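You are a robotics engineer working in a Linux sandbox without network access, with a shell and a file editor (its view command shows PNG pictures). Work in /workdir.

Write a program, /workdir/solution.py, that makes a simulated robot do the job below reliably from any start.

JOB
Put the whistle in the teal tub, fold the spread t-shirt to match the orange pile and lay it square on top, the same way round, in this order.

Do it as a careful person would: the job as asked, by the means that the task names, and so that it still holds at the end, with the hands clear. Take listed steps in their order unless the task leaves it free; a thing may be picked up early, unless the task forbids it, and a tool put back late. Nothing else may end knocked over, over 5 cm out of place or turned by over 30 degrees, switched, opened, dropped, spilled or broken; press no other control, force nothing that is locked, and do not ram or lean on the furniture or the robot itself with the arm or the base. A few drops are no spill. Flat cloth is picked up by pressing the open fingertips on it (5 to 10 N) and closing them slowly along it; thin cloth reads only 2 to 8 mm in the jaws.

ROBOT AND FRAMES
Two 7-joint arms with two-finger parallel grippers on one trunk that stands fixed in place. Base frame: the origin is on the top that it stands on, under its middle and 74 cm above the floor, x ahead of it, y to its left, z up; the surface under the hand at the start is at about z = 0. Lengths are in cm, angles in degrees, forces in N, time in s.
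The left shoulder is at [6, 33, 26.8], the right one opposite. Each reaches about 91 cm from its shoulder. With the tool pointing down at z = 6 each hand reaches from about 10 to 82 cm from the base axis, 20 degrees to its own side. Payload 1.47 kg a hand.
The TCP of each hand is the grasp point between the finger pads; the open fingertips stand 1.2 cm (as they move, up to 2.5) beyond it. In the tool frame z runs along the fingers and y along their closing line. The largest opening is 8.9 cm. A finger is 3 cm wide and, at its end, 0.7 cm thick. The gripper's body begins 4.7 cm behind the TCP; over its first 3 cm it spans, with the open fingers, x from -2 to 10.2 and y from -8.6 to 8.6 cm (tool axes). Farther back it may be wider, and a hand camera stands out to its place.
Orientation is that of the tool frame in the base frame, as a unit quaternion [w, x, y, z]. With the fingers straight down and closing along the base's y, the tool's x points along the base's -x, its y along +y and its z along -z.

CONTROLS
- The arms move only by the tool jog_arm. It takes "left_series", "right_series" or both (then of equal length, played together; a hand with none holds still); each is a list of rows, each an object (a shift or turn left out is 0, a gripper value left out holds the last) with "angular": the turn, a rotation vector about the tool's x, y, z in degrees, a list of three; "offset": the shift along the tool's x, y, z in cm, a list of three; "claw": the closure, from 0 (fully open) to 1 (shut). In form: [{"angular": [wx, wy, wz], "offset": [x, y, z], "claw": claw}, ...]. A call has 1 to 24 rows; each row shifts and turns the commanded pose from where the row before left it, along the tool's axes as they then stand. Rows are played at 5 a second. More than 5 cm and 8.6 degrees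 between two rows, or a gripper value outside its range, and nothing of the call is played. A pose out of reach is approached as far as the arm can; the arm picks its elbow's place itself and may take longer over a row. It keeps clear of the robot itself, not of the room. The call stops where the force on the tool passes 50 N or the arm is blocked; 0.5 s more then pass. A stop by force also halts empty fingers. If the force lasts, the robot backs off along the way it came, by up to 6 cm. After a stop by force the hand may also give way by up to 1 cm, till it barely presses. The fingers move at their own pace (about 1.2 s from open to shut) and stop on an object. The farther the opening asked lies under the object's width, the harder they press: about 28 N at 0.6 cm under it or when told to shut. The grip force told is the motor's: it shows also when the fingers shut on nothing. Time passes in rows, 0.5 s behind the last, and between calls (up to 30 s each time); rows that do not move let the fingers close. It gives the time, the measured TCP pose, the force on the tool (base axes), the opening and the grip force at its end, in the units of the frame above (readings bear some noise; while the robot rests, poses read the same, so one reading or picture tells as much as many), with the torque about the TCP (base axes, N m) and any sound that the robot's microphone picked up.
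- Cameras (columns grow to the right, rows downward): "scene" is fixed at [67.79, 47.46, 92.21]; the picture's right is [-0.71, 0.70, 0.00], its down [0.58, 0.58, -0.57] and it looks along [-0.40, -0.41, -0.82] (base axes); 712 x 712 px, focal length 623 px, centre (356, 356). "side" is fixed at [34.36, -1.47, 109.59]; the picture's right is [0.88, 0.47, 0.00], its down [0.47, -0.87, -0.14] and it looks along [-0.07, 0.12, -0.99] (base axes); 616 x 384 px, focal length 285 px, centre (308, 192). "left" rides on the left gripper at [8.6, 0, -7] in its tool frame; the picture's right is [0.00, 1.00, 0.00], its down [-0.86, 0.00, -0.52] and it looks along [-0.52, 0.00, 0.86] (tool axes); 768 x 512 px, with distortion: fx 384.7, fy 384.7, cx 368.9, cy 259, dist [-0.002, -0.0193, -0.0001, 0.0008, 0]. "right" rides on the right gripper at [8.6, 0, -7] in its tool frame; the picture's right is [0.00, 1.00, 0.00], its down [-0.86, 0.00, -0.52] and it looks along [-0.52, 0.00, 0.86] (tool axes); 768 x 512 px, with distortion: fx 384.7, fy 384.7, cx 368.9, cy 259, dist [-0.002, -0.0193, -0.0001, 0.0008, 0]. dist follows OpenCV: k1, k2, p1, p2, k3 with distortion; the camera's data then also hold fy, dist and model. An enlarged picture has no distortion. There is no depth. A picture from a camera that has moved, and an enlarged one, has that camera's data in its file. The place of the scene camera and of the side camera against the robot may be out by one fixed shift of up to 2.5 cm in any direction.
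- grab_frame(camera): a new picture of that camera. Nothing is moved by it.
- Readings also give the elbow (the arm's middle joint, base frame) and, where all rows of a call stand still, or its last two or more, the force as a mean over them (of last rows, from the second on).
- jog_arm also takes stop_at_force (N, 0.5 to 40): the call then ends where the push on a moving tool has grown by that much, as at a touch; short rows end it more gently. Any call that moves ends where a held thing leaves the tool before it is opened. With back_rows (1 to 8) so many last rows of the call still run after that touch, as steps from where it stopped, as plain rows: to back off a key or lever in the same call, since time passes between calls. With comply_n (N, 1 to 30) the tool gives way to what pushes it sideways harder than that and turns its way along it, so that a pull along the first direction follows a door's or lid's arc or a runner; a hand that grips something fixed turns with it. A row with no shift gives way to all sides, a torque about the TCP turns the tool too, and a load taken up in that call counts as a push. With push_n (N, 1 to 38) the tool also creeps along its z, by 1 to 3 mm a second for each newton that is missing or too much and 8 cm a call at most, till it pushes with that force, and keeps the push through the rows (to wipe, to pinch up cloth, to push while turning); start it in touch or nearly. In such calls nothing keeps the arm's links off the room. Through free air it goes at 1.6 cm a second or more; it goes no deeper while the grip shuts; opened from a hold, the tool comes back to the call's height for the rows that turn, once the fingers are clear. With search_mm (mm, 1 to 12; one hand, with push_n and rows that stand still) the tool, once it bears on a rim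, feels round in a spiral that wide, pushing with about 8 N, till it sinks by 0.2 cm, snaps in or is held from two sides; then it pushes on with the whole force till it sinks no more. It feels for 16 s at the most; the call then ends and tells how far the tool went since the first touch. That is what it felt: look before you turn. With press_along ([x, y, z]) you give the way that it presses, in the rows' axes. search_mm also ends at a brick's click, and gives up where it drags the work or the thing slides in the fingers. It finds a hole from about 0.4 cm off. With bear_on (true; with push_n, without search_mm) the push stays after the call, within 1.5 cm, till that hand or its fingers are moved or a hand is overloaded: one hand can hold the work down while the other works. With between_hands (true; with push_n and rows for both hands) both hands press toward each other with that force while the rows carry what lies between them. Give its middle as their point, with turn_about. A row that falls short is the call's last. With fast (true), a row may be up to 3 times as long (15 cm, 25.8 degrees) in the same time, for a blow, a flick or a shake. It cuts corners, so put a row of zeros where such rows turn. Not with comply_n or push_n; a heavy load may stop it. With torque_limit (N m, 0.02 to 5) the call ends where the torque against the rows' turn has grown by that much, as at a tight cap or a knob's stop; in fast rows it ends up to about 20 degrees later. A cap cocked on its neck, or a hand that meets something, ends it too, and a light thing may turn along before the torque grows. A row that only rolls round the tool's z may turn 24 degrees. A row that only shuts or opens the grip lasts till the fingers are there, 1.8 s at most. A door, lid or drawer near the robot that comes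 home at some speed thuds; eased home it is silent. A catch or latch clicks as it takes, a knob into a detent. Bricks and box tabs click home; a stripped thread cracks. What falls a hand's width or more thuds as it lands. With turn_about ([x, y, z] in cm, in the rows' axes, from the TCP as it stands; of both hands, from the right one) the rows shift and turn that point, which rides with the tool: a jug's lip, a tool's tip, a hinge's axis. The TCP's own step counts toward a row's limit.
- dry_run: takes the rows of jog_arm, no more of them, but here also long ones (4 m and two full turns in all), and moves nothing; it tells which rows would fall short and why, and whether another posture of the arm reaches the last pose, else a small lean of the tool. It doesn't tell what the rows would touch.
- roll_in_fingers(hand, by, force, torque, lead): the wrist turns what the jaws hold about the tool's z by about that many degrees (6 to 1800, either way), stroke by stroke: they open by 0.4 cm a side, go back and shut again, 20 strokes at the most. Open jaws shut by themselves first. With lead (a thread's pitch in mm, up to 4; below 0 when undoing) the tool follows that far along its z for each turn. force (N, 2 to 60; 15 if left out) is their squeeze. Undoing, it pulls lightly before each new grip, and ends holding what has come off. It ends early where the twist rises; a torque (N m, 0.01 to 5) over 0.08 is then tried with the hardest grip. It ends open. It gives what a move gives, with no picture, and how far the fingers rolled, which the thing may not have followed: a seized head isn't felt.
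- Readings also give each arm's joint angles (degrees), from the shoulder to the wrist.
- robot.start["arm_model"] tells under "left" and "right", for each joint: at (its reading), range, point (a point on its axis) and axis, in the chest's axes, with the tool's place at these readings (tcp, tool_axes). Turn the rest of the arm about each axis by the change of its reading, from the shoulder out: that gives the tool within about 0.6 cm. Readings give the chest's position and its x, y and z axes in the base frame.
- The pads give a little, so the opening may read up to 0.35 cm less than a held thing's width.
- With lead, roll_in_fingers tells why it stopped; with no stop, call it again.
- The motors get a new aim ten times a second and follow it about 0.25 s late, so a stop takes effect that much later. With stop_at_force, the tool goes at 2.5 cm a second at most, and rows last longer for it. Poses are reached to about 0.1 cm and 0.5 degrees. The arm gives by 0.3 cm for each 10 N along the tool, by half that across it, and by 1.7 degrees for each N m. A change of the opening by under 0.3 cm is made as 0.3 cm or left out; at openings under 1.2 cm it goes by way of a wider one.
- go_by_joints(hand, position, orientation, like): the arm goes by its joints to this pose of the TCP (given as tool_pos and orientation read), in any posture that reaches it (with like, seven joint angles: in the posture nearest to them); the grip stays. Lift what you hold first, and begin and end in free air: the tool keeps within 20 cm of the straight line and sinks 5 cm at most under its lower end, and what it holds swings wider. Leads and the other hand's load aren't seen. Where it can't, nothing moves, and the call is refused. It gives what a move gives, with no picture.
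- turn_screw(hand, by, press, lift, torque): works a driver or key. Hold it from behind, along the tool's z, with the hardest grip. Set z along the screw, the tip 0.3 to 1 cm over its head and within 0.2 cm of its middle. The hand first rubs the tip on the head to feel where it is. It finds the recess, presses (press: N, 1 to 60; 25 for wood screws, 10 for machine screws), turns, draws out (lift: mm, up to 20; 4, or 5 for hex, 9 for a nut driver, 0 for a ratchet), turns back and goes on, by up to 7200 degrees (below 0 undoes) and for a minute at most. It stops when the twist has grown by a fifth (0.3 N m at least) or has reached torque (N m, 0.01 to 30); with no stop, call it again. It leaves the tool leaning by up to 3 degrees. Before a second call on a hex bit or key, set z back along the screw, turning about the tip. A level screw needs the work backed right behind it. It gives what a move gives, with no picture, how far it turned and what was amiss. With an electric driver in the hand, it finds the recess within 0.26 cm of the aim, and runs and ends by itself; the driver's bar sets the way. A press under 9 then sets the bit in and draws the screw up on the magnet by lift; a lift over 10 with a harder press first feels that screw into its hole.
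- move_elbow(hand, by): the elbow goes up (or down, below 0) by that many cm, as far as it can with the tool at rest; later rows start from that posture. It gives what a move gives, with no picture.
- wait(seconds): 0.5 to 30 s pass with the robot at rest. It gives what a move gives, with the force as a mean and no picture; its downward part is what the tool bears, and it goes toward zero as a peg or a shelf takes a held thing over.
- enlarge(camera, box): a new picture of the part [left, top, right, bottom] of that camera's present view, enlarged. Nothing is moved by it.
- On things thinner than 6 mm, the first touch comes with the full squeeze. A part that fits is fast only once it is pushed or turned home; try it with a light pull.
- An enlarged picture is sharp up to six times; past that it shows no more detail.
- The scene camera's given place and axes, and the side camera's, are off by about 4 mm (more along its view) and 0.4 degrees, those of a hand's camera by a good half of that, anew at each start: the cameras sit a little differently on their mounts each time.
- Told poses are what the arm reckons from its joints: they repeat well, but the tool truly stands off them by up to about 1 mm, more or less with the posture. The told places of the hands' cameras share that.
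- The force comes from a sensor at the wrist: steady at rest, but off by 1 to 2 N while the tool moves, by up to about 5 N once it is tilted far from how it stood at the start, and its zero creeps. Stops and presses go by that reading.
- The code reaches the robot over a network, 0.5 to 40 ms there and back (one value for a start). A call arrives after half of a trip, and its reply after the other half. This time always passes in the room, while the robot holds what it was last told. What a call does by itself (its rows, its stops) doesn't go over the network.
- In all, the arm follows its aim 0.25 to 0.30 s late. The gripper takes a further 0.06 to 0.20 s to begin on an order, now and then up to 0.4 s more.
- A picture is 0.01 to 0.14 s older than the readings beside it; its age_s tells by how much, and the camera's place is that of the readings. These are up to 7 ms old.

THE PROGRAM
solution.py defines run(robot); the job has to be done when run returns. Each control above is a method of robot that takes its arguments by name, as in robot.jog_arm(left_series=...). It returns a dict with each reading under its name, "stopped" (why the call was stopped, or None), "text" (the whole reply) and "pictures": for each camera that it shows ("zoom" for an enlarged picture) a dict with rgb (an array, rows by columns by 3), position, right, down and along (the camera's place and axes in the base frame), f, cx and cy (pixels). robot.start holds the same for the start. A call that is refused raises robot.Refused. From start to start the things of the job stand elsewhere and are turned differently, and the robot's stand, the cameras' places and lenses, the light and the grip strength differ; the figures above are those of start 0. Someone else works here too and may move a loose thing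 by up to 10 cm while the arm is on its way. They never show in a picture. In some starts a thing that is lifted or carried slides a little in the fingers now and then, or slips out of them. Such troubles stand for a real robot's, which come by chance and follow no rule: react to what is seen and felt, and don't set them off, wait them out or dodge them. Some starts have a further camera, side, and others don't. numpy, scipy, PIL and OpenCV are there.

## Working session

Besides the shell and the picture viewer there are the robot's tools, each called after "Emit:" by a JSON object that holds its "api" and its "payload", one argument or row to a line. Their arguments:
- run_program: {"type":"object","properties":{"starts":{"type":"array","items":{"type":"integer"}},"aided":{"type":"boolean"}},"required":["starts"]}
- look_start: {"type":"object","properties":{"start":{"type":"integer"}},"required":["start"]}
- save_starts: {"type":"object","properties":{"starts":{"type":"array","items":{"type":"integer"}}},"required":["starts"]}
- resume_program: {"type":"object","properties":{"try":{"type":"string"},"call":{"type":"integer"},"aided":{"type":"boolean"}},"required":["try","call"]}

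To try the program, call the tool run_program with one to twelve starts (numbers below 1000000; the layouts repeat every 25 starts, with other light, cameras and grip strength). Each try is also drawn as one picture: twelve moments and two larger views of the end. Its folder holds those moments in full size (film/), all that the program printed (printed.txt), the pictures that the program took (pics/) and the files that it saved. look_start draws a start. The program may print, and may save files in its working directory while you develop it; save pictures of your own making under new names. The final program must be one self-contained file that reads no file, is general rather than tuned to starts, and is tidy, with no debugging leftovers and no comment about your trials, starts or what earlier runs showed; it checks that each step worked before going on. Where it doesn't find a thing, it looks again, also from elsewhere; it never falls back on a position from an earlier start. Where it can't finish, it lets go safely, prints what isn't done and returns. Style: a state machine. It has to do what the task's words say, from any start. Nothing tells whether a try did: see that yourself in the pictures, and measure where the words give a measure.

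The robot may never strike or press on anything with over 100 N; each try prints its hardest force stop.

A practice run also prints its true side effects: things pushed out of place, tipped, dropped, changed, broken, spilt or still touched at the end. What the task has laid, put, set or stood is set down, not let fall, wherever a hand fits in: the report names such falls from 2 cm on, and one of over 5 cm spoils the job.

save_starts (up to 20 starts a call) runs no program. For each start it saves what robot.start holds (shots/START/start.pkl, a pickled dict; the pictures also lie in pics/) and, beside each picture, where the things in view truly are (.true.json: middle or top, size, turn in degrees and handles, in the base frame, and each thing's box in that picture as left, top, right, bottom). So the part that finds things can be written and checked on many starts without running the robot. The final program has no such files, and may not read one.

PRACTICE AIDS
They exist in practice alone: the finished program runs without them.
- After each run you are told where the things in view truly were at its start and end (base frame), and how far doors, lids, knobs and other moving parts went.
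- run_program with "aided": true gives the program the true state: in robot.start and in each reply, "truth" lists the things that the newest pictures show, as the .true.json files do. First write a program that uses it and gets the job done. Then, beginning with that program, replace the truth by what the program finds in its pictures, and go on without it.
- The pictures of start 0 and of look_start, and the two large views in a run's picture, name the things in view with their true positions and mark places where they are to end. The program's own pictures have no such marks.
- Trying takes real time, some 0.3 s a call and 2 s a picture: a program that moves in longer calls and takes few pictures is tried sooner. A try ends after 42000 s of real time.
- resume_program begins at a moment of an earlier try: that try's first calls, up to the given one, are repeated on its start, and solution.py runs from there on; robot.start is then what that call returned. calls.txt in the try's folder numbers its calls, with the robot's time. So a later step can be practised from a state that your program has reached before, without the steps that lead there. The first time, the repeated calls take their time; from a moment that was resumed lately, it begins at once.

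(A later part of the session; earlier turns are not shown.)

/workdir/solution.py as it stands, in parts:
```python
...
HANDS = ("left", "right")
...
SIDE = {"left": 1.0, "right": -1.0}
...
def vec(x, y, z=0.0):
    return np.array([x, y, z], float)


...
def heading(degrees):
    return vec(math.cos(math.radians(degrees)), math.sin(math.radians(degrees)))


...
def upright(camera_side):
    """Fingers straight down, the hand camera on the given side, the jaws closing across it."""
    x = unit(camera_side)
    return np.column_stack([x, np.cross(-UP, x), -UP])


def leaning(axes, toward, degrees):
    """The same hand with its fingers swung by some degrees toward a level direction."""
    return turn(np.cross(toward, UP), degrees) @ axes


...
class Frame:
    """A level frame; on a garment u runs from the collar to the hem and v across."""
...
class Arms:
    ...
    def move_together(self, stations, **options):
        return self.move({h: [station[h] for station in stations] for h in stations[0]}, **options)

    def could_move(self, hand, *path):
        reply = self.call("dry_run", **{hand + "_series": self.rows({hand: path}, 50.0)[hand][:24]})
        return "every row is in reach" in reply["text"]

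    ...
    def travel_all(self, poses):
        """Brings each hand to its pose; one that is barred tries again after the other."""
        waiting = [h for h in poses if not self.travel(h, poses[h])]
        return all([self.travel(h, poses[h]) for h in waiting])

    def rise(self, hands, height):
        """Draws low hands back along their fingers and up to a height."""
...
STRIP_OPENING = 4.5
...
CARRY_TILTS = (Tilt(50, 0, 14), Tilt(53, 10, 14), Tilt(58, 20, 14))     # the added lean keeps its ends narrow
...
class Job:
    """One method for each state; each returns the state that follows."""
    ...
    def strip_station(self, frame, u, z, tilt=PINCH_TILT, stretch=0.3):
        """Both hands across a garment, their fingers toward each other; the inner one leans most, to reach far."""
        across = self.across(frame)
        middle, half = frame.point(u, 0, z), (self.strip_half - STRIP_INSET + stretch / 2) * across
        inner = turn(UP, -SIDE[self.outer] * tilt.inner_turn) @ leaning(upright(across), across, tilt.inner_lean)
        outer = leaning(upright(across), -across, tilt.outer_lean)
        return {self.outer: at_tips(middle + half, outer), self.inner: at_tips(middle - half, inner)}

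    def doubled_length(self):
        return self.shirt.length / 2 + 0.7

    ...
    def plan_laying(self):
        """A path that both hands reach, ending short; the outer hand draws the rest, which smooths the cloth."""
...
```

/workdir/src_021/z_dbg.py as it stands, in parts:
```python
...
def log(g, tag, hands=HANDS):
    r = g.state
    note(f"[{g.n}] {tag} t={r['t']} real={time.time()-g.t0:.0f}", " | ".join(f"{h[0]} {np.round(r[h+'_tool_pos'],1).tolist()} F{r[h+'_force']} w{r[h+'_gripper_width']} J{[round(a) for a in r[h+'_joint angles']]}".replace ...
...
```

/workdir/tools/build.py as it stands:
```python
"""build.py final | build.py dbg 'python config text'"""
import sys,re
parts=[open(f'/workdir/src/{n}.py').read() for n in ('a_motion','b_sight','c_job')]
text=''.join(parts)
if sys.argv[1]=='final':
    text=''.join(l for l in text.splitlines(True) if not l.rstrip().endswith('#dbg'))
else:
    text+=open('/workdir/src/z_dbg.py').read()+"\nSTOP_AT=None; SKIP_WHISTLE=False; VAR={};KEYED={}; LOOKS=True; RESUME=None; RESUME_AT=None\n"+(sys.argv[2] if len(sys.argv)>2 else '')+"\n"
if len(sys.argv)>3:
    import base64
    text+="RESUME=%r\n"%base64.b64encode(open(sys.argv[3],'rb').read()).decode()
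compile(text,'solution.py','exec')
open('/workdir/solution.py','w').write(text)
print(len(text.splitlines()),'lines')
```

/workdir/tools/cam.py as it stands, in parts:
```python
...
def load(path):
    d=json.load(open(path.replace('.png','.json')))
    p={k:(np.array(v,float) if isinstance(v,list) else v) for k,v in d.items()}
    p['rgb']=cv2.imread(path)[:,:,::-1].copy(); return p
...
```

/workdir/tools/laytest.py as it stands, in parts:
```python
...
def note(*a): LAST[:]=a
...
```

Emit:
{"api": "run_program", "payload": {
  "starts": [706,717,721,732,743,747,749,741,710,701,719,720]
}}

```text
start 706: the program ran to its end; ended at 166 s after 113 calls; force stops 0; side effects: none; picture: runs/023_start706/film.png
truly, at the start (base frame, cm): whistle middle [40.4, -38.8, 0.9], turned -112.0 degrees; teal tub top [18.1, 48.2, 0.4], turned 126.0 degrees; orange t-shirt middle [30.1, -4.0, 0.2], its own corners (two of the hem, then the upper outer ends) [[57.3, -20.4, 0.2], [54.7, 16.0, 0.3], [15.5, 22.5, 0.3], [19.4, -32.2, 0.3]], the middle of its top edge [7.8, -5.5, 0.2], 100% lying open; folded orange t-shirt middle [45.5, 45.3, 3.1], turned 91.0 degrees; folded orange t-shirt middle [44.7, 44.8, 1.0], turned 89.0 degrees; teal tub middle [18.1, 48.2, 2.0], turned 126.0 degrees
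truly, at the end (base frame, cm): whistle middle [16.8, 48.3, 1.3], turned -40.0 degrees; teal tub top [18.1, 48.2, 0.4], turned 126.0 degrees; orange t-shirt middle [46.5, 45.6, 5.5], its own corners (two of the hem, then the upper outer ends) [[35.2, 42.0, 4.7], [35.4, 48.8, 4.6], [41.4, 47.8, 5.3], [42.1, 49.8, 6.4]], the middle of its top edge [34.5, 44.6, 4.3], 27% lying open; folded orange t-shirt middle [45.5, 45.3, 3.1], turned 91.0 degrees; folded orange t-shirt middle [44.7, 44.8, 1.0], turned 89.0 degrees; teal tub middle [18.1, 48.2, 2.0], turned 126.0 degrees

start 717: the program ran to its end; ended at 131 s after 86 calls; force stops 0; side effects: none; picture: runs/023_start717/film.png
truly, at the start (base frame, cm): whistle middle [43.6, -24.4, 0.9], turned 88.0 degrees; teal tub top [13.8, 46.8, 0.4], turned 117.0 degrees; orange t-shirt middle [31.9, 7.0, 0.2], its own corners (two of the hem, then the upper outer ends) [[54.4, -15.3, 0.2], [60.6, 20.6, 0.3], [24.0, 36.2, 0.3], [14.8, -17.9, 0.3]], the middle of its top edge [9.8, 10.8, 0.2], 100% lying open; folded orange t-shirt middle [45.5, 55.3, 3.1], turned 91.0 degrees; folded orange t-shirt middle [44.7, 54.8, 1.0], turned 89.0 degrees; teal tub middle [13.8, 46.8, 2.0], turned 117.0 degrees
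truly, at the end (base frame, cm): whistle middle [12.5, 46.4, 1.3], turned -48.0 degrees; teal tub top [13.8, 47.0, 0.4], turned 117.0 degrees; orange t-shirt middle [22.0, 38.3, 3.3], its own corners (two of the hem, then the upper outer ends) [[20.5, 33.7, 0.1], [25.1, 45.4, 0.5], [19.2, 39.7, 1.2], [21.4, 26.9, 0.4]], the middle of its top edge [24.9, 40.0, 0.1], 14% lying open; teal tub middle [13.8, 47.0, 2.0], turned 117.0 degrees; folded orange t-shirt middle [45.5, 55.3, 3.1], turned 91.0 degrees; folded orange t-shirt middle [44.7, 54.8, 1.0], turned 89.0 degrees
Stopped in CARRY_STRIP: the t-shirt has slipped from the fingers.
Not done: the t-shirt does not lie folded on the pile.

start 721: the program ran to its end; ended at 137 s after 93 calls; force stops 0; side effects: none; picture: runs/023_start721/film.png
truly, at the start (base frame, cm): whistle middle [47.5, -23.7, 0.9], turned -59.0 degrees; teal tub top [13.5, 49.6, 0.4], turned 120.0 degrees; orange t-shirt middle [34.6, 6.7, 0.2], its own corners (two of the hem, then the upper outer ends) [[62.1, -9.1, 0.2], [58.8, 27.2, 0.3], [19.5, 32.9, 0.3], [24.5, -21.8, 0.3]], the middle of its top edge [12.3, 4.7, 0.2], 100% lying open; folded orange t-shirt middle [45.5, 55.3, 3.1], turned 91.0 degrees; folded orange t-shirt middle [44.7, 54.8, 1.0], turned 89.0 degrees; teal tub middle [13.5, 49.6, 2.0], turned 120.0 degrees
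truly, at the end (base frame, cm): whistle middle [12.5, 49.1, 1.3], turned -45.0 degrees; teal tub top [13.5, 49.7, 0.4], turned 120.0 degrees; orange t-shirt middle [46.5, 55.7, 5.4], its own corners (two of the hem, then the upper outer ends) [[34.5, 49.5, 5.0], [36.0, 60.1, 5.1], [41.6, 51.4, 5.9], [41.7, 58.8, 4.9]], the middle of its top edge [34.5, 55.5, 4.6], 28% lying open; folded orange t-shirt middle [45.5, 55.3, 3.1], turned 91.0 degrees; folded orange t-shirt middle [44.7, 54.8, 1.0], turned 89.0 degrees; teal tub middle [13.5, 49.7, 2.0], turned 120.0 degrees

start 732: the program ran to its end; ended at 140 s after 93 calls; force stops 0; side effects: none; picture: runs/023_start732/film.png
truly, at the start (base frame, cm): whistle middle [39.6, -29.4, 0.9], turned -129.0 degrees; teal tub top [19.0, 48.1, 0.4], turned 108.0 degrees; orange t-shirt middle [32.6, 6.3, 0.2], its own corners (two of the hem, then the upper outer ends) [[60.1, -9.5, 0.2], [56.8, 26.8, 0.3], [17.5, 32.5, 0.3], [22.5, -22.2, 0.3]], the middle of its top edge [10.3, 4.3, 0.2], 100% lying open; folded orange t-shirt middle [45.5, 55.3, 3.1], turned 91.0 degrees; folded orange t-shirt middle [44.7, 54.8, 1.0], turned 89.0 degrees; teal tub middle [19.0, 48.1, 2.0], turned 108.0 degrees
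truly, at the end (base frame, cm): whistle middle [19.0, 48.2, 1.3], turned 115.0 degrees; teal tub top [19.1, 48.2, 0.4], turned 108.0 degrees; orange t-shirt middle [46.1, 54.9, 5.5], its own corners (two of the hem, then the upper outer ends) [[34.1, 47.7, 4.8], [35.0, 60.1, 4.7], [41.9, 50.4, 5.3], [40.7, 56.5, 5.4]], the middle of its top edge [34.2, 55.7, 4.3], 27% lying open; folded orange t-shirt middle [45.6, 55.3, 3.1], turned 91.0 degrees; folded orange t-shirt middle [44.7, 54.8, 1.0], turned 89.0 degrees; teal tub middle [19.1, 48.2, 2.0], turned 108.0 degrees

start 743: the program ran to its end; ended at 138 s after 96 calls; force stops 0; side effects: none; picture: runs/023_start743/film.png
truly, at the start (base frame, cm): whistle middle [32.4, -18.5, 0.9], turned -122.0 degrees; teal tub top [15.7, 46.0, 0.4], turned 105.0 degrees; orange t-shirt middle [35.1, 9.0, 0.2], its own corners (two of the hem, then the upper outer ends) [[62.8, -6.5, 0.2], [59.1, 29.8, 0.3], [19.7, 35.0, 0.3], [25.3, -19.6, 0.3]], the middle of its top edge [12.8, 6.7, 0.2], 100% lying open; folded orange t-shirt middle [45.5, 55.3, 3.1], turned 91.0 degrees; folded orange t-shirt middle [44.7, 54.8, 1.0], turned 89.0 degrees; teal tub middle [15.7, 46.0, 2.0], turned 105.0 degrees
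truly, at the end (base frame, cm): whistle middle [15.3, 45.6, 1.3], turned 110.0 degrees; teal tub top [15.7, 46.0, 0.4], turned 105.0 degrees; orange t-shirt middle [46.7, 56.5, 5.4], its own corners (two of the hem, then the upper outer ends) [[36.3, 50.7, 5.1], [36.5, 58.9, 5.3], [42.1, 53.1, 5.3], [41.2, 55.3, 4.6]], the middle of its top edge [34.2, 57.6, 4.3], 28% lying open; folded orange t-shirt middle [45.6, 55.3, 3.1], turned 91.0 degrees; folded orange t-shirt middle [44.7, 54.8, 1.0], turned 89.0 degrees; teal tub middle [15.7, 46.0, 2.0], turned 105.0 degrees

start 747: the program ran to its end; ended at 164 s after 111 calls; force stops 0; side effects: none; picture: runs/023_start747/film.png
truly, at the start (base frame, cm): whistle middle [21.5, -28.8, 0.9], turned -116.0 degrees; teal tub top [21.0, 49.7, 0.4], turned 104.0 degrees; orange t-shirt middle [33.4, 5.7, 0.2], its own corners (two of the hem, then the upper outer ends) [[60.3, -11.2, 0.2], [58.4, 25.3, 0.3], [19.4, 32.5, 0.3], [22.1, -22.3, 0.3]], the middle of its top edge [11.0, 4.6, 0.2], 100% lying open; folded orange t-shirt middle [45.5, 55.3, 3.1], turned 91.0 degrees; folded orange t-shirt middle [44.7, 54.8, 1.0], turned 89.0 degrees; teal tub middle [21.0, 49.7, 2.0], turned 104.0 degrees
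truly, at the end (base frame, cm): whistle middle [21.2, 49.6, 1.3], turned 113.0 degrees; teal tub top [21.1, 49.8, 0.4], turned 104.0 degrees; orange t-shirt middle [46.6, 55.4, 5.5], its own corners (two of the hem, then the upper outer ends) [[35.3, 47.4, 5.0], [35.4, 59.4, 5.4], [43.0, 50.9, 5.7], [40.7, 53.3, 4.6]], the middle of its top edge [34.3, 55.9, 5.1], 28% lying open; folded orange t-shirt middle [45.6, 55.3, 3.1], turned 91.0 degrees; folded orange t-shirt middle [44.7, 54.8, 1.0], turned 89.0 degrees; teal tub middle [21.1, 49.8, 2.0], turned 104.0 degrees

start 749: the program ran to its end; ended at 166 s after 114 calls; force stops 0; side effects: none; picture: runs/023_start749/film.png
truly, at the start (base frame, cm): whistle middle [11.9, -18.5, 0.9], turned -73.0 degrees; teal tub top [13.7, 54.1, 0.4], turned 60.0 degrees; orange t-shirt middle [33.6, 9.0, 0.2], its own corners (two of the hem, then the upper outer ends) [[58.7, -10.3, 0.2], [60.3, 26.1, 0.3], [22.1, 37.0, 0.3], [19.7, -17.8, 0.3]], the middle of its top edge [11.2, 10.0, 0.2], 100% lying open; folded orange t-shirt middle [45.5, 55.3, 3.1], turned 91.0 degrees; folded orange t-shirt middle [44.7, 54.8, 1.0], turned 89.0 degrees; teal tub middle [13.7, 54.1, 2.0], turned 60.0 degrees
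truly, at the end (base frame, cm): whistle middle [14.1, 53.8, 1.3], turned 73.0 degrees; teal tub top [13.8, 54.2, 0.4], turned 61.0 degrees; orange t-shirt middle [46.0, 55.7, 5.3], its own corners (two of the hem, then the upper outer ends) [[35.3, 51.8, 5.1], [34.4, 60.1, 4.7], [41.2, 50.8, 5.5], [39.7, 58.4, 4.7]], the middle of its top edge [33.8, 56.0, 4.2], 28% lying open; folded orange t-shirt middle [45.6, 55.3, 3.1], turned 91.0 degrees; folded orange t-shirt middle [44.7, 54.8, 1.0], turned 89.0 degrees; teal tub middle [13.8, 54.2, 2.0], turned 61.0 degrees

start 741: the program ran to its end; ended at 165 s after 110 calls; force stops 0; side effects: none; picture: runs/023_start741/film.png
truly, at the start (base frame, cm): whistle middle [37.8, 27.3, 0.9], turned -135.0 degrees; teal tub top [39.6, -58.1, 0.4], turned -77.0 degrees; orange t-shirt middle [31.4, -6.7, 0.2], its own corners (two of the hem, then the upper outer ends) [[5.2, 11.1, 0.2], [5.7, -25.3, 0.3], [44.5, -33.9, 0.3], [43.7, 21.0, 0.3]], the middle of its top edge [53.8, -6.3, 0.2], 100% lying open; teal tub middle [39.6, -58.1, 2.0], turned -77.0 degrees; folded orange t-shirt middle [14.5, -55.3, 3.1], turned -89.0 degrees; folded orange t-shirt middle [15.3, -54.8, 1.0], turned -91.0 degrees
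truly, at the end (base frame, cm): whistle middle [40.4, -58.3, 1.3], turned 133.0 degrees; teal tub top [39.6, -58.1, 0.4], turned -77.0 degrees; orange t-shirt middle [14.0, -57.3, 5.3], its own corners (two of the hem, then the upper outer ends) [[25.7, -51.7, 5.1], [24.0, -62.0, 5.3], [19.8, -53.3, 5.6], [20.3, -55.9, 4.7]], the middle of its top edge [26.0, -58.1, 4.3], 28% lying open; folded orange t-shirt middle [14.5, -55.3, 3.1], turned -89.0 degrees; folded orange t-shirt middle [15.3, -54.8, 1.0], turned -91.0 degrees
Stopped in CHECK_STACK: the t-shirt has not come to lie square.
Not done: the t-shirt does not lie folded on the pile.

start 710: the program ran to its end; ended at 138 s after 95 calls; force stops 0; side effects: none; picture: runs/023_start710/film.png
truly, at the start (base frame, cm): whistle middle [41.6, -30.4, 0.9], turned 39.0 degrees; teal tub top [25.0, 38.5, 0.4], turned 89.0 degrees; orange t-shirt middle [33.1, -4.4, 0.2], its own corners (two of the hem, then the upper outer ends) [[59.2, -22.5, 0.2], [59.0, 14.0, 0.3], [20.3, 23.0, 0.3], [20.6, -31.9, 0.3]], the middle of its top edge [10.7, -4.5, 0.2], 100% lying open; folded orange t-shirt middle [45.5, 45.3, 3.1], turned 91.0 degrees; teal tub middle [25.0, 38.5, 2.0], turned 89.0 degrees; folded orange t-shirt middle [44.7, 44.8, 1.0], turned 89.0 degrees
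truly, at the end (base frame, cm): whistle middle [23.3, 38.2, 1.3], turned -52.0 degrees; teal tub top [24.9, 38.5, 0.4], turned 89.0 degrees; orange t-shirt middle [46.2, 45.4, 5.4], its own corners (two of the hem, then the upper outer ends) [[34.5, 38.4, 4.9], [35.2, 48.8, 5.4], [41.1, 41.5, 5.1], [41.1, 49.0, 6.3]], the middle of its top edge [34.1, 44.7, 4.6], 28% lying open; folded orange t-shirt middle [45.6, 45.3, 3.1], turned 91.0 degrees; folded orange t-shirt middle [44.7, 44.8, 1.0], turned 89.0 degrees; teal tub middle [24.9, 38.5, 2.0], turned 89.0 degrees

start 701: the program ran to its end; ended at 159 s after 102 calls; force stops 0; side effects: none; picture: runs/023_start701/film.png
truly, at the start (base frame, cm): whistle middle [28.8, -39.4, 0.9], turned -95.0 degrees; teal tub top [23.4, 35.2, 0.4], turned 95.0 degrees; orange t-shirt middle [36.6, -8.7, 0.2], its own corners (two of the hem, then the upper outer ends) [[63.7, -25.2, 0.2], [61.3, 11.2, 0.3], [22.1, 17.9, 0.3], [25.8, -36.9, 0.3]], the middle of its top edge [14.2, -10.1, 0.2], 100% lying open; folded orange t-shirt middle [45.5, 35.3, 3.1], turned 91.0 degrees; folded orange t-shirt middle [44.7, 34.8, 1.0], turned 89.0 degrees; teal tub middle [23.4, 35.2, 2.0], turned 95.0 degrees
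truly, at the end (base frame, cm): whistle middle [22.5, 35.1, 1.3], turned 6.0 degrees; teal tub top [23.4, 35.2, 0.4], turned 95.0 degrees; orange t-shirt middle [46.4, 35.9, 5.7], its own corners (two of the hem, then the upper outer ends) [[35.7, 33.0, 5.2], [35.2, 39.7, 4.6], [40.4, 38.8, 5.6], [41.6, 39.7, 6.4]], the middle of its top edge [34.4, 36.1, 4.3], 26% lying open; folded orange t-shirt middle [45.5, 35.3, 3.1], turned 91.0 degrees; folded orange t-shirt middle [44.7, 34.8, 1.0], turned 89.0 degrees; teal tub middle [23.4, 35.2, 2.0], turned 95.0 degrees

start 719: the program ran to its end; ended at 156 s after 113 calls; force stops 0; side effects: none; picture: runs/023_start719/film.png
truly, at the start (base frame, cm): whistle middle [48.3, -39.6, 0.9], turned 171.0 degrees; teal tub top [21.4, 48.5, 0.4], turned 70.0 degrees; orange t-shirt middle [33.4, -0.8, 0.2], its own corners (two of the hem, then the upper outer ends) [[58.9, -19.7, 0.2], [59.8, 16.8, 0.3], [21.4, 27.0, 0.3], [20.0, -27.9, 0.3]], the middle of its top edge [11.0, -0.2, 0.2], 100% lying open; folded orange t-shirt middle [45.5, 45.3, 3.1], turned 91.0 degrees; folded orange t-shirt middle [44.7, 44.8, 1.0], turned 89.0 degrees
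truly, at the end (base frame, cm): whistle middle [21.1, 48.8, 1.3], turned -109.0 degrees; teal tub top [21.5, 48.6, 0.4], turned 70.0 degrees; orange t-shirt middle [46.0, 45.7, 5.4], its own corners (two of the hem, then the upper outer ends) [[35.1, 40.0, 4.8], [34.5, 47.2, 5.1], [41.3, 39.5, 5.5], [41.5, 50.9, 5.5]], the middle of its top edge [33.6, 45.5, 4.6], 26% lying open; folded orange t-shirt middle [45.5, 45.3, 3.1], turned 91.0 degrees; folded orange t-shirt middle [44.7, 44.8, 1.0], turned 89.0 degrees; teal tub middle [21.5, 48.6, 2.0], turned 70.0 degrees

start 720: the program ran to its end; ended at 135 s after 100 calls; force stops 0; side effects: none; picture: runs/023_start720/film.png
truly, at the start (base frame, cm): whistle middle [37.7, -31.5, 0.9], turned -43.0 degrees; teal tub top [21.6, 39.2, 0.4], turned 112.0 degrees; orange t-shirt middle [36.4, 2.0, 0.2], its own corners (two of the hem, then the upper outer ends) [[63.3, -14.7, 0.2], [61.3, 21.7, 0.3], [22.2, 28.7, 0.3], [25.3, -26.1, 0.3]], the middle of its top edge [14.0, 0.8, 0.2], 100% lying open; folded orange t-shirt middle [45.5, 45.3, 3.1], turned 91.0 degrees; folded orange t-shirt middle [44.7, 44.8, 1.0], turned 89.0 degrees; teal tub middle [21.6, 39.2, 2.0], turned 112.0 degrees
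truly, at the end (base frame, cm): whistle middle [20.9, 38.8, 1.3], turned 118.0 degrees; teal tub top [21.6, 39.2, 0.4], turned 113.0 degrees; orange t-shirt middle [46.1, 45.3, 5.5], its own corners (two of the hem, then the upper outer ends) [[35.3, 34.5, 3.9], [34.4, 52.4, 4.8], [41.7, 40.4, 6.7], [41.3, 44.1, 5.4]], the middle of its top edge [33.8, 45.4, 4.3], 29% lying open; folded orange t-shirt middle [45.6, 45.3, 3.1], turned 91.0 degrees; folded orange t-shirt middle [44.7, 44.8, 1.0], turned 89.0 degrees; teal tub middle [21.6, 39.2, 2.0], turned 113.0 degrees
```

```bash
cd /workdir && cp solution.py final_023.py; python3 tools/meas.py 023; python3 tools/judge.py 023 706 721 732 743 747 749 741 710 701 719 720; python3 - <<'E'
import cv2,numpy as np
im=cv2.imread('/workdir/view/j.png'); cv2.imwrite('/workdir/view/j.png',np.vstack([im[:264],im[496:760]]))
E
tail -22 runs/023_start717/calls.txt | tr '\n' ';'; ls runs/023_start717/pics | tail
```

```text
701 max 20.7 mid 20.4 fold 19.5 len 25.5 | in -0.4 out -0.3 near -0.0 far 1.2 |  
706 max 21.9 mid 21.3 fold 20.1 len 25.5 | in 0.4 out 0.0 near 0.1 far 1.0 |  
710 max 23.0 mid 21.4 fold 19.8 len 26.0 | in 1.0 out 0.5 near 0.7 far 0.8 |  
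717 no top view
719 max 21.4 mid 20.1 fold 18.9 len 26.3 | in 0.2 out -0.3 near 1.7 far 0.2 |  
720 max 22.8 mid 21.6 fold 20.3 len 25.5 | in 1.3 out -0.0 near 1.0 far 0.1 |  
721 max 22.5 mid 21.8 fold 19.5 len 25.6 | in 0.9 out 0.1 near 0.3 far 0.9 |  
732 max 22.6 mid 21.6 fold 20.0 len 25.3 | in 1.6 out -0.6 near 0.6 far 0.3 |  
741 max 23.5 mid 22.8 fold 20.4 len 26.3 | in -1.0 out 3.0 near 1.2 far 0.7 |  
743 max 22.4 mid 21.6 fold 20.1 len 25.5 | in -0.8 out 1.7 near 0.2 far 1.0 |  
747 max 22.9 mid 21.6 fold 20.0 len 25.9 | in 1.0 out 0.4 near 0.5 far 1.0 |  
749 max 22.0 mid 20.8 fold 19.2 len 25.6 | in 1.0 out -0.5 near 1.2 far -0.0 |  
023 mean [22.34 21.38 19.8  25.71  0.48  0.36  0.68  0.63] max [23.5 22.8 20.4 26.3  1.6  3.   1.7  1.2]
65 92.8 s jog_arm;66 92.9 s grab_frame;67 92.9 s grab_frame;68 95.4 s go_by_joints;69 98.5 s go_by_joints;70 100.1 s jog_arm;71 100.1 s grab_frame;72 101.5 s jog_arm;73 102.2 s jog_arm;74 103.0 s jog_arm;75 103.8 s jog_arm;76 105.3 s jog_arm;77 109.1 s jog_arm;78 111.8 s jog_arm;79 114.1 s jog_arm;80 114.1 s grab_frame;81 115.1 s jog_arm;82 115.1 s grab_frame;83 116.2 s jog_arm;84 127.8 s jog_arm;85 129.1 s jog_arm;86 130.5 s jog_arm;081_left.json
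081_left.png
082_right.json
082_right.png
087_left.json
087_left.png
098_left.json
098_left.png
100_left.json
100_left.png
```

View /workdir/view/j.png

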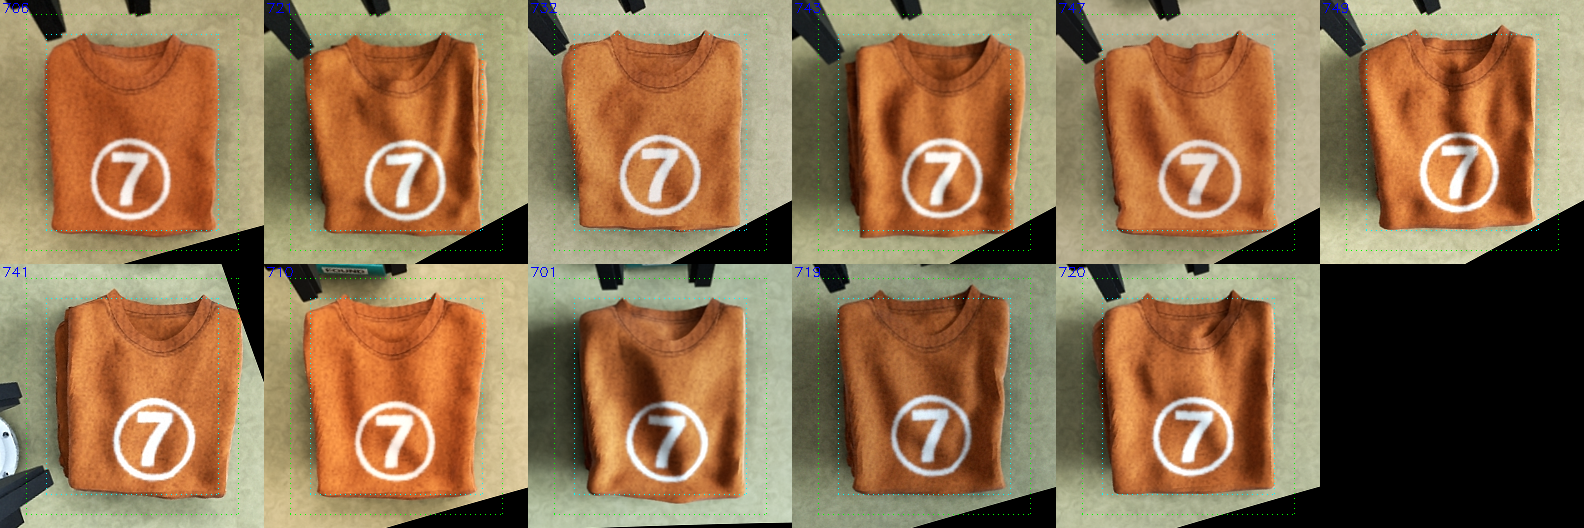

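View /workdir/runs/023_start717/film.png

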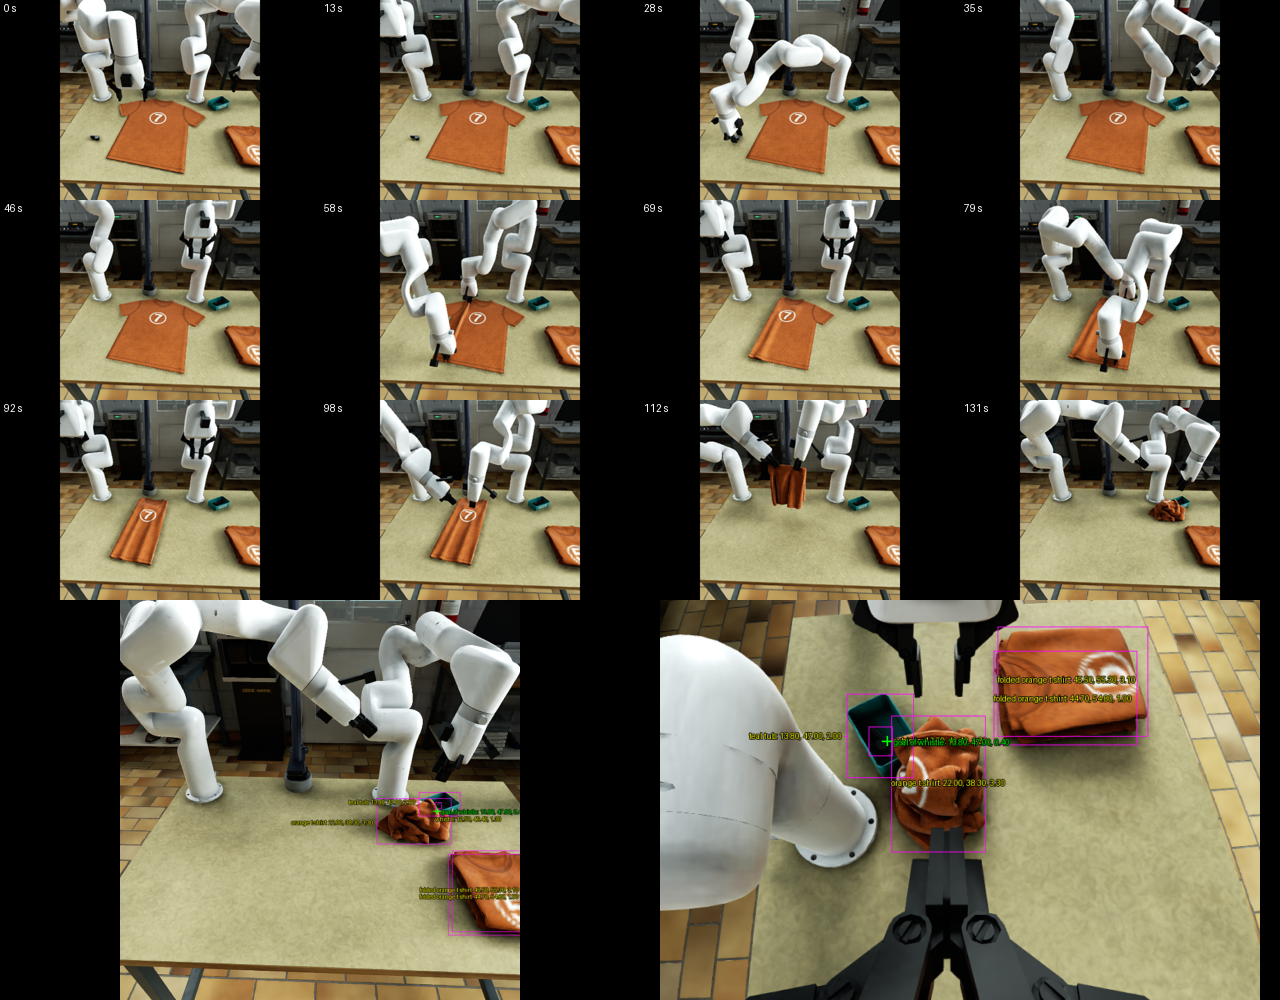

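```bash
cd /workdir && python3 - <<'E'
import json,cv2,numpy as np
d='runs/023_start717/pics/'
for f in ('087_left','098_left','100_left'):
    j=json.load(open(d+f+'.json')); print(f,j['position'],j['along'])
cv2.imwrite('view/a.png',np.hstack([cv2.imread(d+f+'.png') for f in ('098_left','100_left')]))
E
cat > /tmp/probe.py <<'E'
def run(robot):
    r=robot.start
    print(r["text"][:1800])
E
cp /tmp/probe.py solution.py
```

```text
087_left [35.09, 14.9, 22.46] [-0.107, -0.624, -0.7741]
098_left [23.61, 44.37, 37.78] [-0.0551, -0.7139, -0.6981]
100_left [23.39, 47.03, 37.77] [-0.0501, -0.7172, -0.6951]
```

View /workdir/view/a.png

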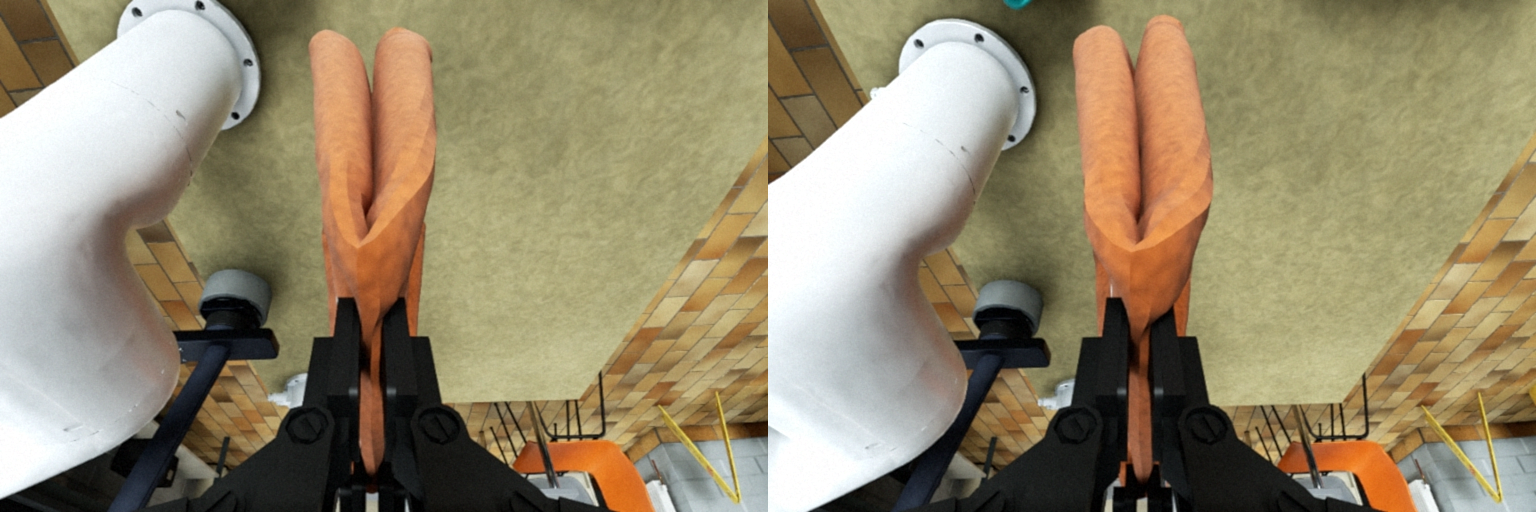

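Emit:
{"api": "resume_program", "payload": {
  "try": "runs/023_start717",
  "call": 79
}}

```text
start 717: the program ran to its end; ended at 114 s after 0 calls; force stops 0; side effects: team shirt is still touched; picture: runs/024_start717/film.png
truly, at the start (base frame, cm): whistle middle [43.6, -24.4, 0.9], turned 88.0 degrees; teal tub top [13.8, 46.8, 0.4], turned 117.0 degrees; orange t-shirt middle [31.9, 7.0, 0.2], its own corners (two of the hem, then the upper outer ends) [[54.4, -15.3, 0.2], [60.6, 20.6, 0.3], [24.0, 36.2, 0.3], [14.8, -17.9, 0.3]], the middle of its top edge [9.8, 10.8, 0.2], 100% lying open; folded orange t-shirt middle [45.5, 55.3, 3.1], turned 91.0 degrees; folded orange t-shirt middle [44.7, 54.8, 1.0], turned 89.0 degrees; teal tub middle [13.8, 46.8, 2.0], turned 117.0 degrees
truly, at the end (base frame, cm): whistle middle [12.5, 46.4, 1.3], turned -48.0 degrees; teal tub top [13.8, 47.0, 0.4], turned 117.0 degrees; orange t-shirt middle [22.3, 27.5, 20.6], its own corners (two of the hem, then the upper outer ends) [[22.7, 19.8, 7.9], [23.7, 34.2, 7.7], [20.3, 23.7, 16.7], [24.2, 25.6, 15.3]], the middle of its top edge [21.3, 27.9, 8.5], 9% lying open; teal tub middle [13.8, 47.0, 2.0], turned 117.0 degrees; folded orange t-shirt middle [45.5, 55.3, 3.1], turned 91.0 degrees; folded orange t-shirt middle [44.7, 54.8, 1.0], turned 89.0 degrees
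t: 114.1
left_tool_pos: [22.9, 34.4, 33.11]
left_orientation: [0.084, 0.725, 0.677, -0.095]
left_force: [-0.2, -5.8, -0.5]
left_torque: [-0.12, 0.01, -0.01]
left_gripper_width: 0.69
left_grip_force: 13.6
left_joint angles: [5.3, -61.0, -14.9, 142.7, 1.5, 99.3, 84.4]
left_elbow: [-16.91, 36.51, 45.5]
right_tool_pos: [22.0, 20.62, 33.28]
right_orientation: [-0.29, 0.665, 0.614, 0.31]
right_force: [0.1, 5.9, -0.9]
right_torque: [0.19, -0.03, -0.02]
right_gripper_width: 0.63
right_grip_force: 12.8
right_joint angles: [175.9, -25.3, -85.5, 102.8, 139.9, -31.2, -161.1]
right_elbow: [18.51, -28.6, 53.48]
right hand out of reach, approached as far as the arm can: row 8 (row 8: joint 1 at its end (1 is at the shoulder); short by 2.2 cm and 1.0 degrees)
left joints allow a turn about the tool's z of: [360.0, -140.0]
right joints allow a turn about the tool's z of: [350.0, -20.0]
chest position: [0.01, -0.01, 26.78]
chest axes: [[1.0, 0.0001, 0.0], [-0.0001, 1.0, 0.0], [0.0, 0.0, 1.0]]
```

```bash
cd /workdir && python3 tools/build.py final; python3 - <<'E'
import glob,re,pickle
st=pickle.load(open('shots/0/start.pkl','rb')); print({k:v for k,v in st['arm_model']['right'].items()})
for r in ('021','015'):
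  for d in sorted(glob.glob(f'runs/{r}_start*')):
    L=open(d+'/log.txt').read().split('\n'); s=int(d.split('start')[1]); out=[]
    for tag in ('strip pinch','CARRY_STRIP','LAY_ON_PILE','] laid'):
        l=[x for x in L if tag in x and 'J[' in x]
        if l: out.append(re.findall(r'J(\[[^\]]*\])',l[-1])[0 if s%25==16 else 1])
    print(r,s,*out)
E
```

```text
1268 lines
{'at': [42.24, -12.41, -3.36, 120.55, -0.9, 71.94, -140.98], 'range': [[-175.0, 175.0], [-116.0, 118.0], [-175.0, 175.0], [-3.0, 181.0], [-175.0, 175.0], [-95.0, 178.0], [-175.0, 175.0]], 'point': [[6.0, -33.0, 0.0], [6.0, -33.0, 0.0], [1.34, -37.23, 28.62], [5.34, -34.02, 29.75], [32.49, -12.01, 26.43], [32.49, -12.01, 26.43], [38.38, -7.23, 16.72]], 'axis': [[0.0, 0.0, 1.0], [-0.6722, 0.7404, 0.0], [-0.1591, -0.1444, 0.9766], [-0.6287, 0.7776, 0.0126], [0.7364, 0.6004, -0.3117], [-0.6325, 0.7745, -0.0024], [0.0002, -0.003, -1.0]], 'slides': [False, False, False, False, False, False, False], 'tcp': [38.39, -7.27, 1.74], 'tool_axes': [[-1.0, -0.0038, -0.0002], [-0.0038, 1.0, -0.003], [0.0002, -0.003, -1.0]]}
021 501 [75,17,-49,145,90,48,-144] [48,-55,-23,157,38,53,-81] [77,4,-5,115,64,18,-74] [52,48,-8,86,92,39,-116]
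021 505 [134,-23,-108,154,79,21,-148] [44,-65,-15,160,33,60,-71] [71,22,4,92,34,22,-44] [46,65,16,57,43,26,-77]
021 510 [88,18,-58,151,102,52,-149] [48,-62,-14,163,40,48,-72] [78,22,-4,92,54,18,-60] [51,65,4,56,69,30,-94]
021 516 [95,20,-64,152,105,54,-148] [72,-26,-49,132,41,49,-90] [72,58,-39,40,76,51,-57] [57,56,33,94,18,-21,-46]
021 520 [64,16,-42,145,86,48,-145] [42,-54,-22,156,38,58,-84] [74,20,1,95,54,18,-63] [49,62,7,62,69,28,-96]
021 611 [47,6,-24,154,84,40,-148] [27,-64,-16,162,44,71,-88] [58,20,19,97,52,12,-65] [38,65,26,63,56,22,-98]
021 612 [62,18,-42,145,90,54,-150] [41,-53,-21,156,40,58,-85] [72,21,4,95,49,16,-59] [48,64,11,59,63,27,-93]
021 614 [98,22,-63,148,99,50,-141] [56,-60,-17,163,41,43,-74] [88,20,-16,96,70,19,-74] [58,60,-12,66,94,38,-108]
021 618 [72,18,-45,143,91,47,-143] [48,-52,-21,155,40,52,-81] [83,36,-8,72,41,22,-43] [64,79,1,39,50,7,-54]
021 619 [99,25,-63,149,110,56,-144] [56,-53,-9,158,37,40,-62] [75,24,-1,88,36,23,-45] [50,69,10,50,48,29,-78]
021 621 [72,18,-47,144,88,49,-145] [47,-55,-25,157,40,56,-85] [84,36,-11,74,56,20,-56] [65,81,-9,35,65,12,-61]
021 624 [93,18,-62,152,105,52,-149] [49,-63,-12,164,41,46,-70] [82,36,-6,74,41,20,-44] [63,80,3,38,45,6,-52]
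015 500 [63,11,-43,150,80,48,-148] [39,-55,-15,150,26,71,-76] [60,23,15,85,12,35,-27] [42,65,20,56,16,32,-56]
015 501 [76,18,-50,144,90,49,-143] [49,-49,-15,150,25,57,-66] [64,6,6,108,26,31,-39] [41,47,10,84,47,27,-83]
015 503 [65,12,-38,148,84,46,-147] [44,-52,-13,150,28,66,-74] [59,15,13,97,18,32,-32] [37,55,20,74,26,26,-67]
015 505 [50,5,-24,155,86,39,-147] [32,-60,-5,154,33,71,-72] [49,24,28,87,3,34,-22] [36,64,30,61,3,28,-50]
015 507 [63,12,-36,148,87,43,-145] [44,-52,-12,150,28,63,-70] [70,47,9,48,7,48,-20] [53,79,20,44,12,3,-36]
015 508 [77,10,-47,152,91,42,-146] [45,-58,-9,153,28,63,-64] [55,5,14,108,25,32,-39] [34,46,18,86,38,25,-79]
015 510 [82,12,-51,150,96,42,-144] [47,-54,-8,153,27,57,-59] [64,26,11,81,12,36,-27] [44,66,19,53,18,32,-57]
015 513 [77,18,-50,145,91,48,-143] [50,-49,-16,150,25,56,-66] [65,6,4,109,28,31,-42] [42,48,8,83,50,29,-86]
015 515 [73,17,-47,145,87,49,-144] [49,-49,-17,148,25,61,-70] [62,5,7,108,26,32,-40] [41,46,10,86,47,27,-83]
015 516 [86,10,-53,153,101,39,-145] [62,-23,-37,128,27,54,-75] [73,46,-26,56,52,40,-44] [67,44,14,98,-4,0,-11]
015 520 [67,16,-46,145,86,50,-146] [43,-50,-16,149,25,63,-71] [65,23,8,86,17,35,-30] [44,64,16,56,23,32,-60]
015 522 [67,12,-39,148,90,43,-145] [44,-52,-11,151,28,61,-68] [70,46,9,48,6,47,-20] [52,79,22,45,11,2,-36]
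```

```bash
cd /workdir && python3 - <<'E'
import json,numpy as np,math
j=json.load(open('runs/023_start717/pics/087_left.json'))
C=np.column_stack([j['right'],j['down'],j['along']]); T=np.column_stack([[0,1,0],[-0.857,0,-0.515],[-0.515,0,0.857]])
A=C@T.T; p=np.array(j['position'])-A@[8.6,0,-7]; tips=p+2.5*A[:,2]; ac=A[:,0]*[1,1,0]; ac/=np.linalg.norm(ac)
print(tips,tips-5.1*ac,math.degrees(math.atan2(ac[1],ac[0]))-90)
E
cat > exp/air.py <<'E'


def run(robot):
    rng = np.random.default_rng(int(abs(robot.start["pictures"]["left"]["position"][0] * 1e3 + robot.start["pictures"]["left"]["position"][1] * 1e5)))
    j = Job(robot); arms = j.arms; j.outer, j.inner = HANDS
    class S: length = 49.8
    j.shirt = S; j.strip_half = 10.1; j.folded = [1, -1]
    J = lambda h="right": [round(a) for a in arms.state[h + "_joint angles"]]
    for k in range(N_CASES):
        x, y, deg = (32.2 + rng.normal() * .3, -0.5 + rng.normal() * .3, -9.5 + rng.normal() * .5) if k == 0 else (rng.uniform(31, 41), rng.uniform(-6, 6), rng.uniform(-14, 10))
        py = 55.3 if k == 0 else rng.choice([35.3, 45.3, 55.3])
        p = object.__new__(Pile); p.length, p.width, p.top = 24.0, 21.2, 4.3; p.middle = vec(45.5, py); p.frame = Frame(p.middle - 12 * heading(1), 1); j.pile = p
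        u = j.doubled_length(); j.frame = Frame(vec(x, y) - u * heading(deg), deg)
        axes = leaning(upright(vec(1, 0)), vec(1, 0), 22)
        arms.travel_all({h: (vec(38, SIDE[h] * 23, 45), axes) for h in HANDS})
        out = []
        ok = GO_ABOVE(j, j.strip_station(j.frame, u, 14, stretch=0)); out.append(J())
        hang, tilt = u - STRIP_OPENING / 2, CARRY_TILTS[0]
        low = [j.strip_station(j.frame, u, z, stretch=0) for z in (4, 1.2)]
        up = [j.strip_station(j.frame, *place) for place in ((u - 1, 3), (u - 10, hang + 2, tilt), (u - 10, p.top + hang + 4, tilt))]
        path, draw = j.plan_laying()
        d0 = arms.could_move("right", *[s["right"] for s in low + up + path])
        a = ok and arms.move_together(low); out.append(J())
        d1 = arms.could_move("right", *[s["right"] for s in up + path])
        b = a and arms.move_together(up, step=3.0); out.append(J())
        c = b and arms.move_together(path[:1], step=3.5); out.append(J())
        d2 = arms.could_move("right", *[s["right"] for s in path[1:]])
        note("CASE", round(x, 1), round(y, 1), round(deg), py, "dry", int(d0), int(d1), int(d2), "real", int(ok), int(a), int(b), int(c), *[str(o).replace(" ", "") for o in out])
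        if not b: arms.rise(HANDS, 22)
N_CASES = 6
GO_ABOVE = lambda j, above: j.arms.travel_all(above)
E
python3 tools/build.py dbg '' && cat exp/air.py >> solution.py
```

```text
[33.4079893   5.16775283 14.29780782] [32.52323372  0.14508346 14.29780782] -9.990302133130811
1375 lines
```

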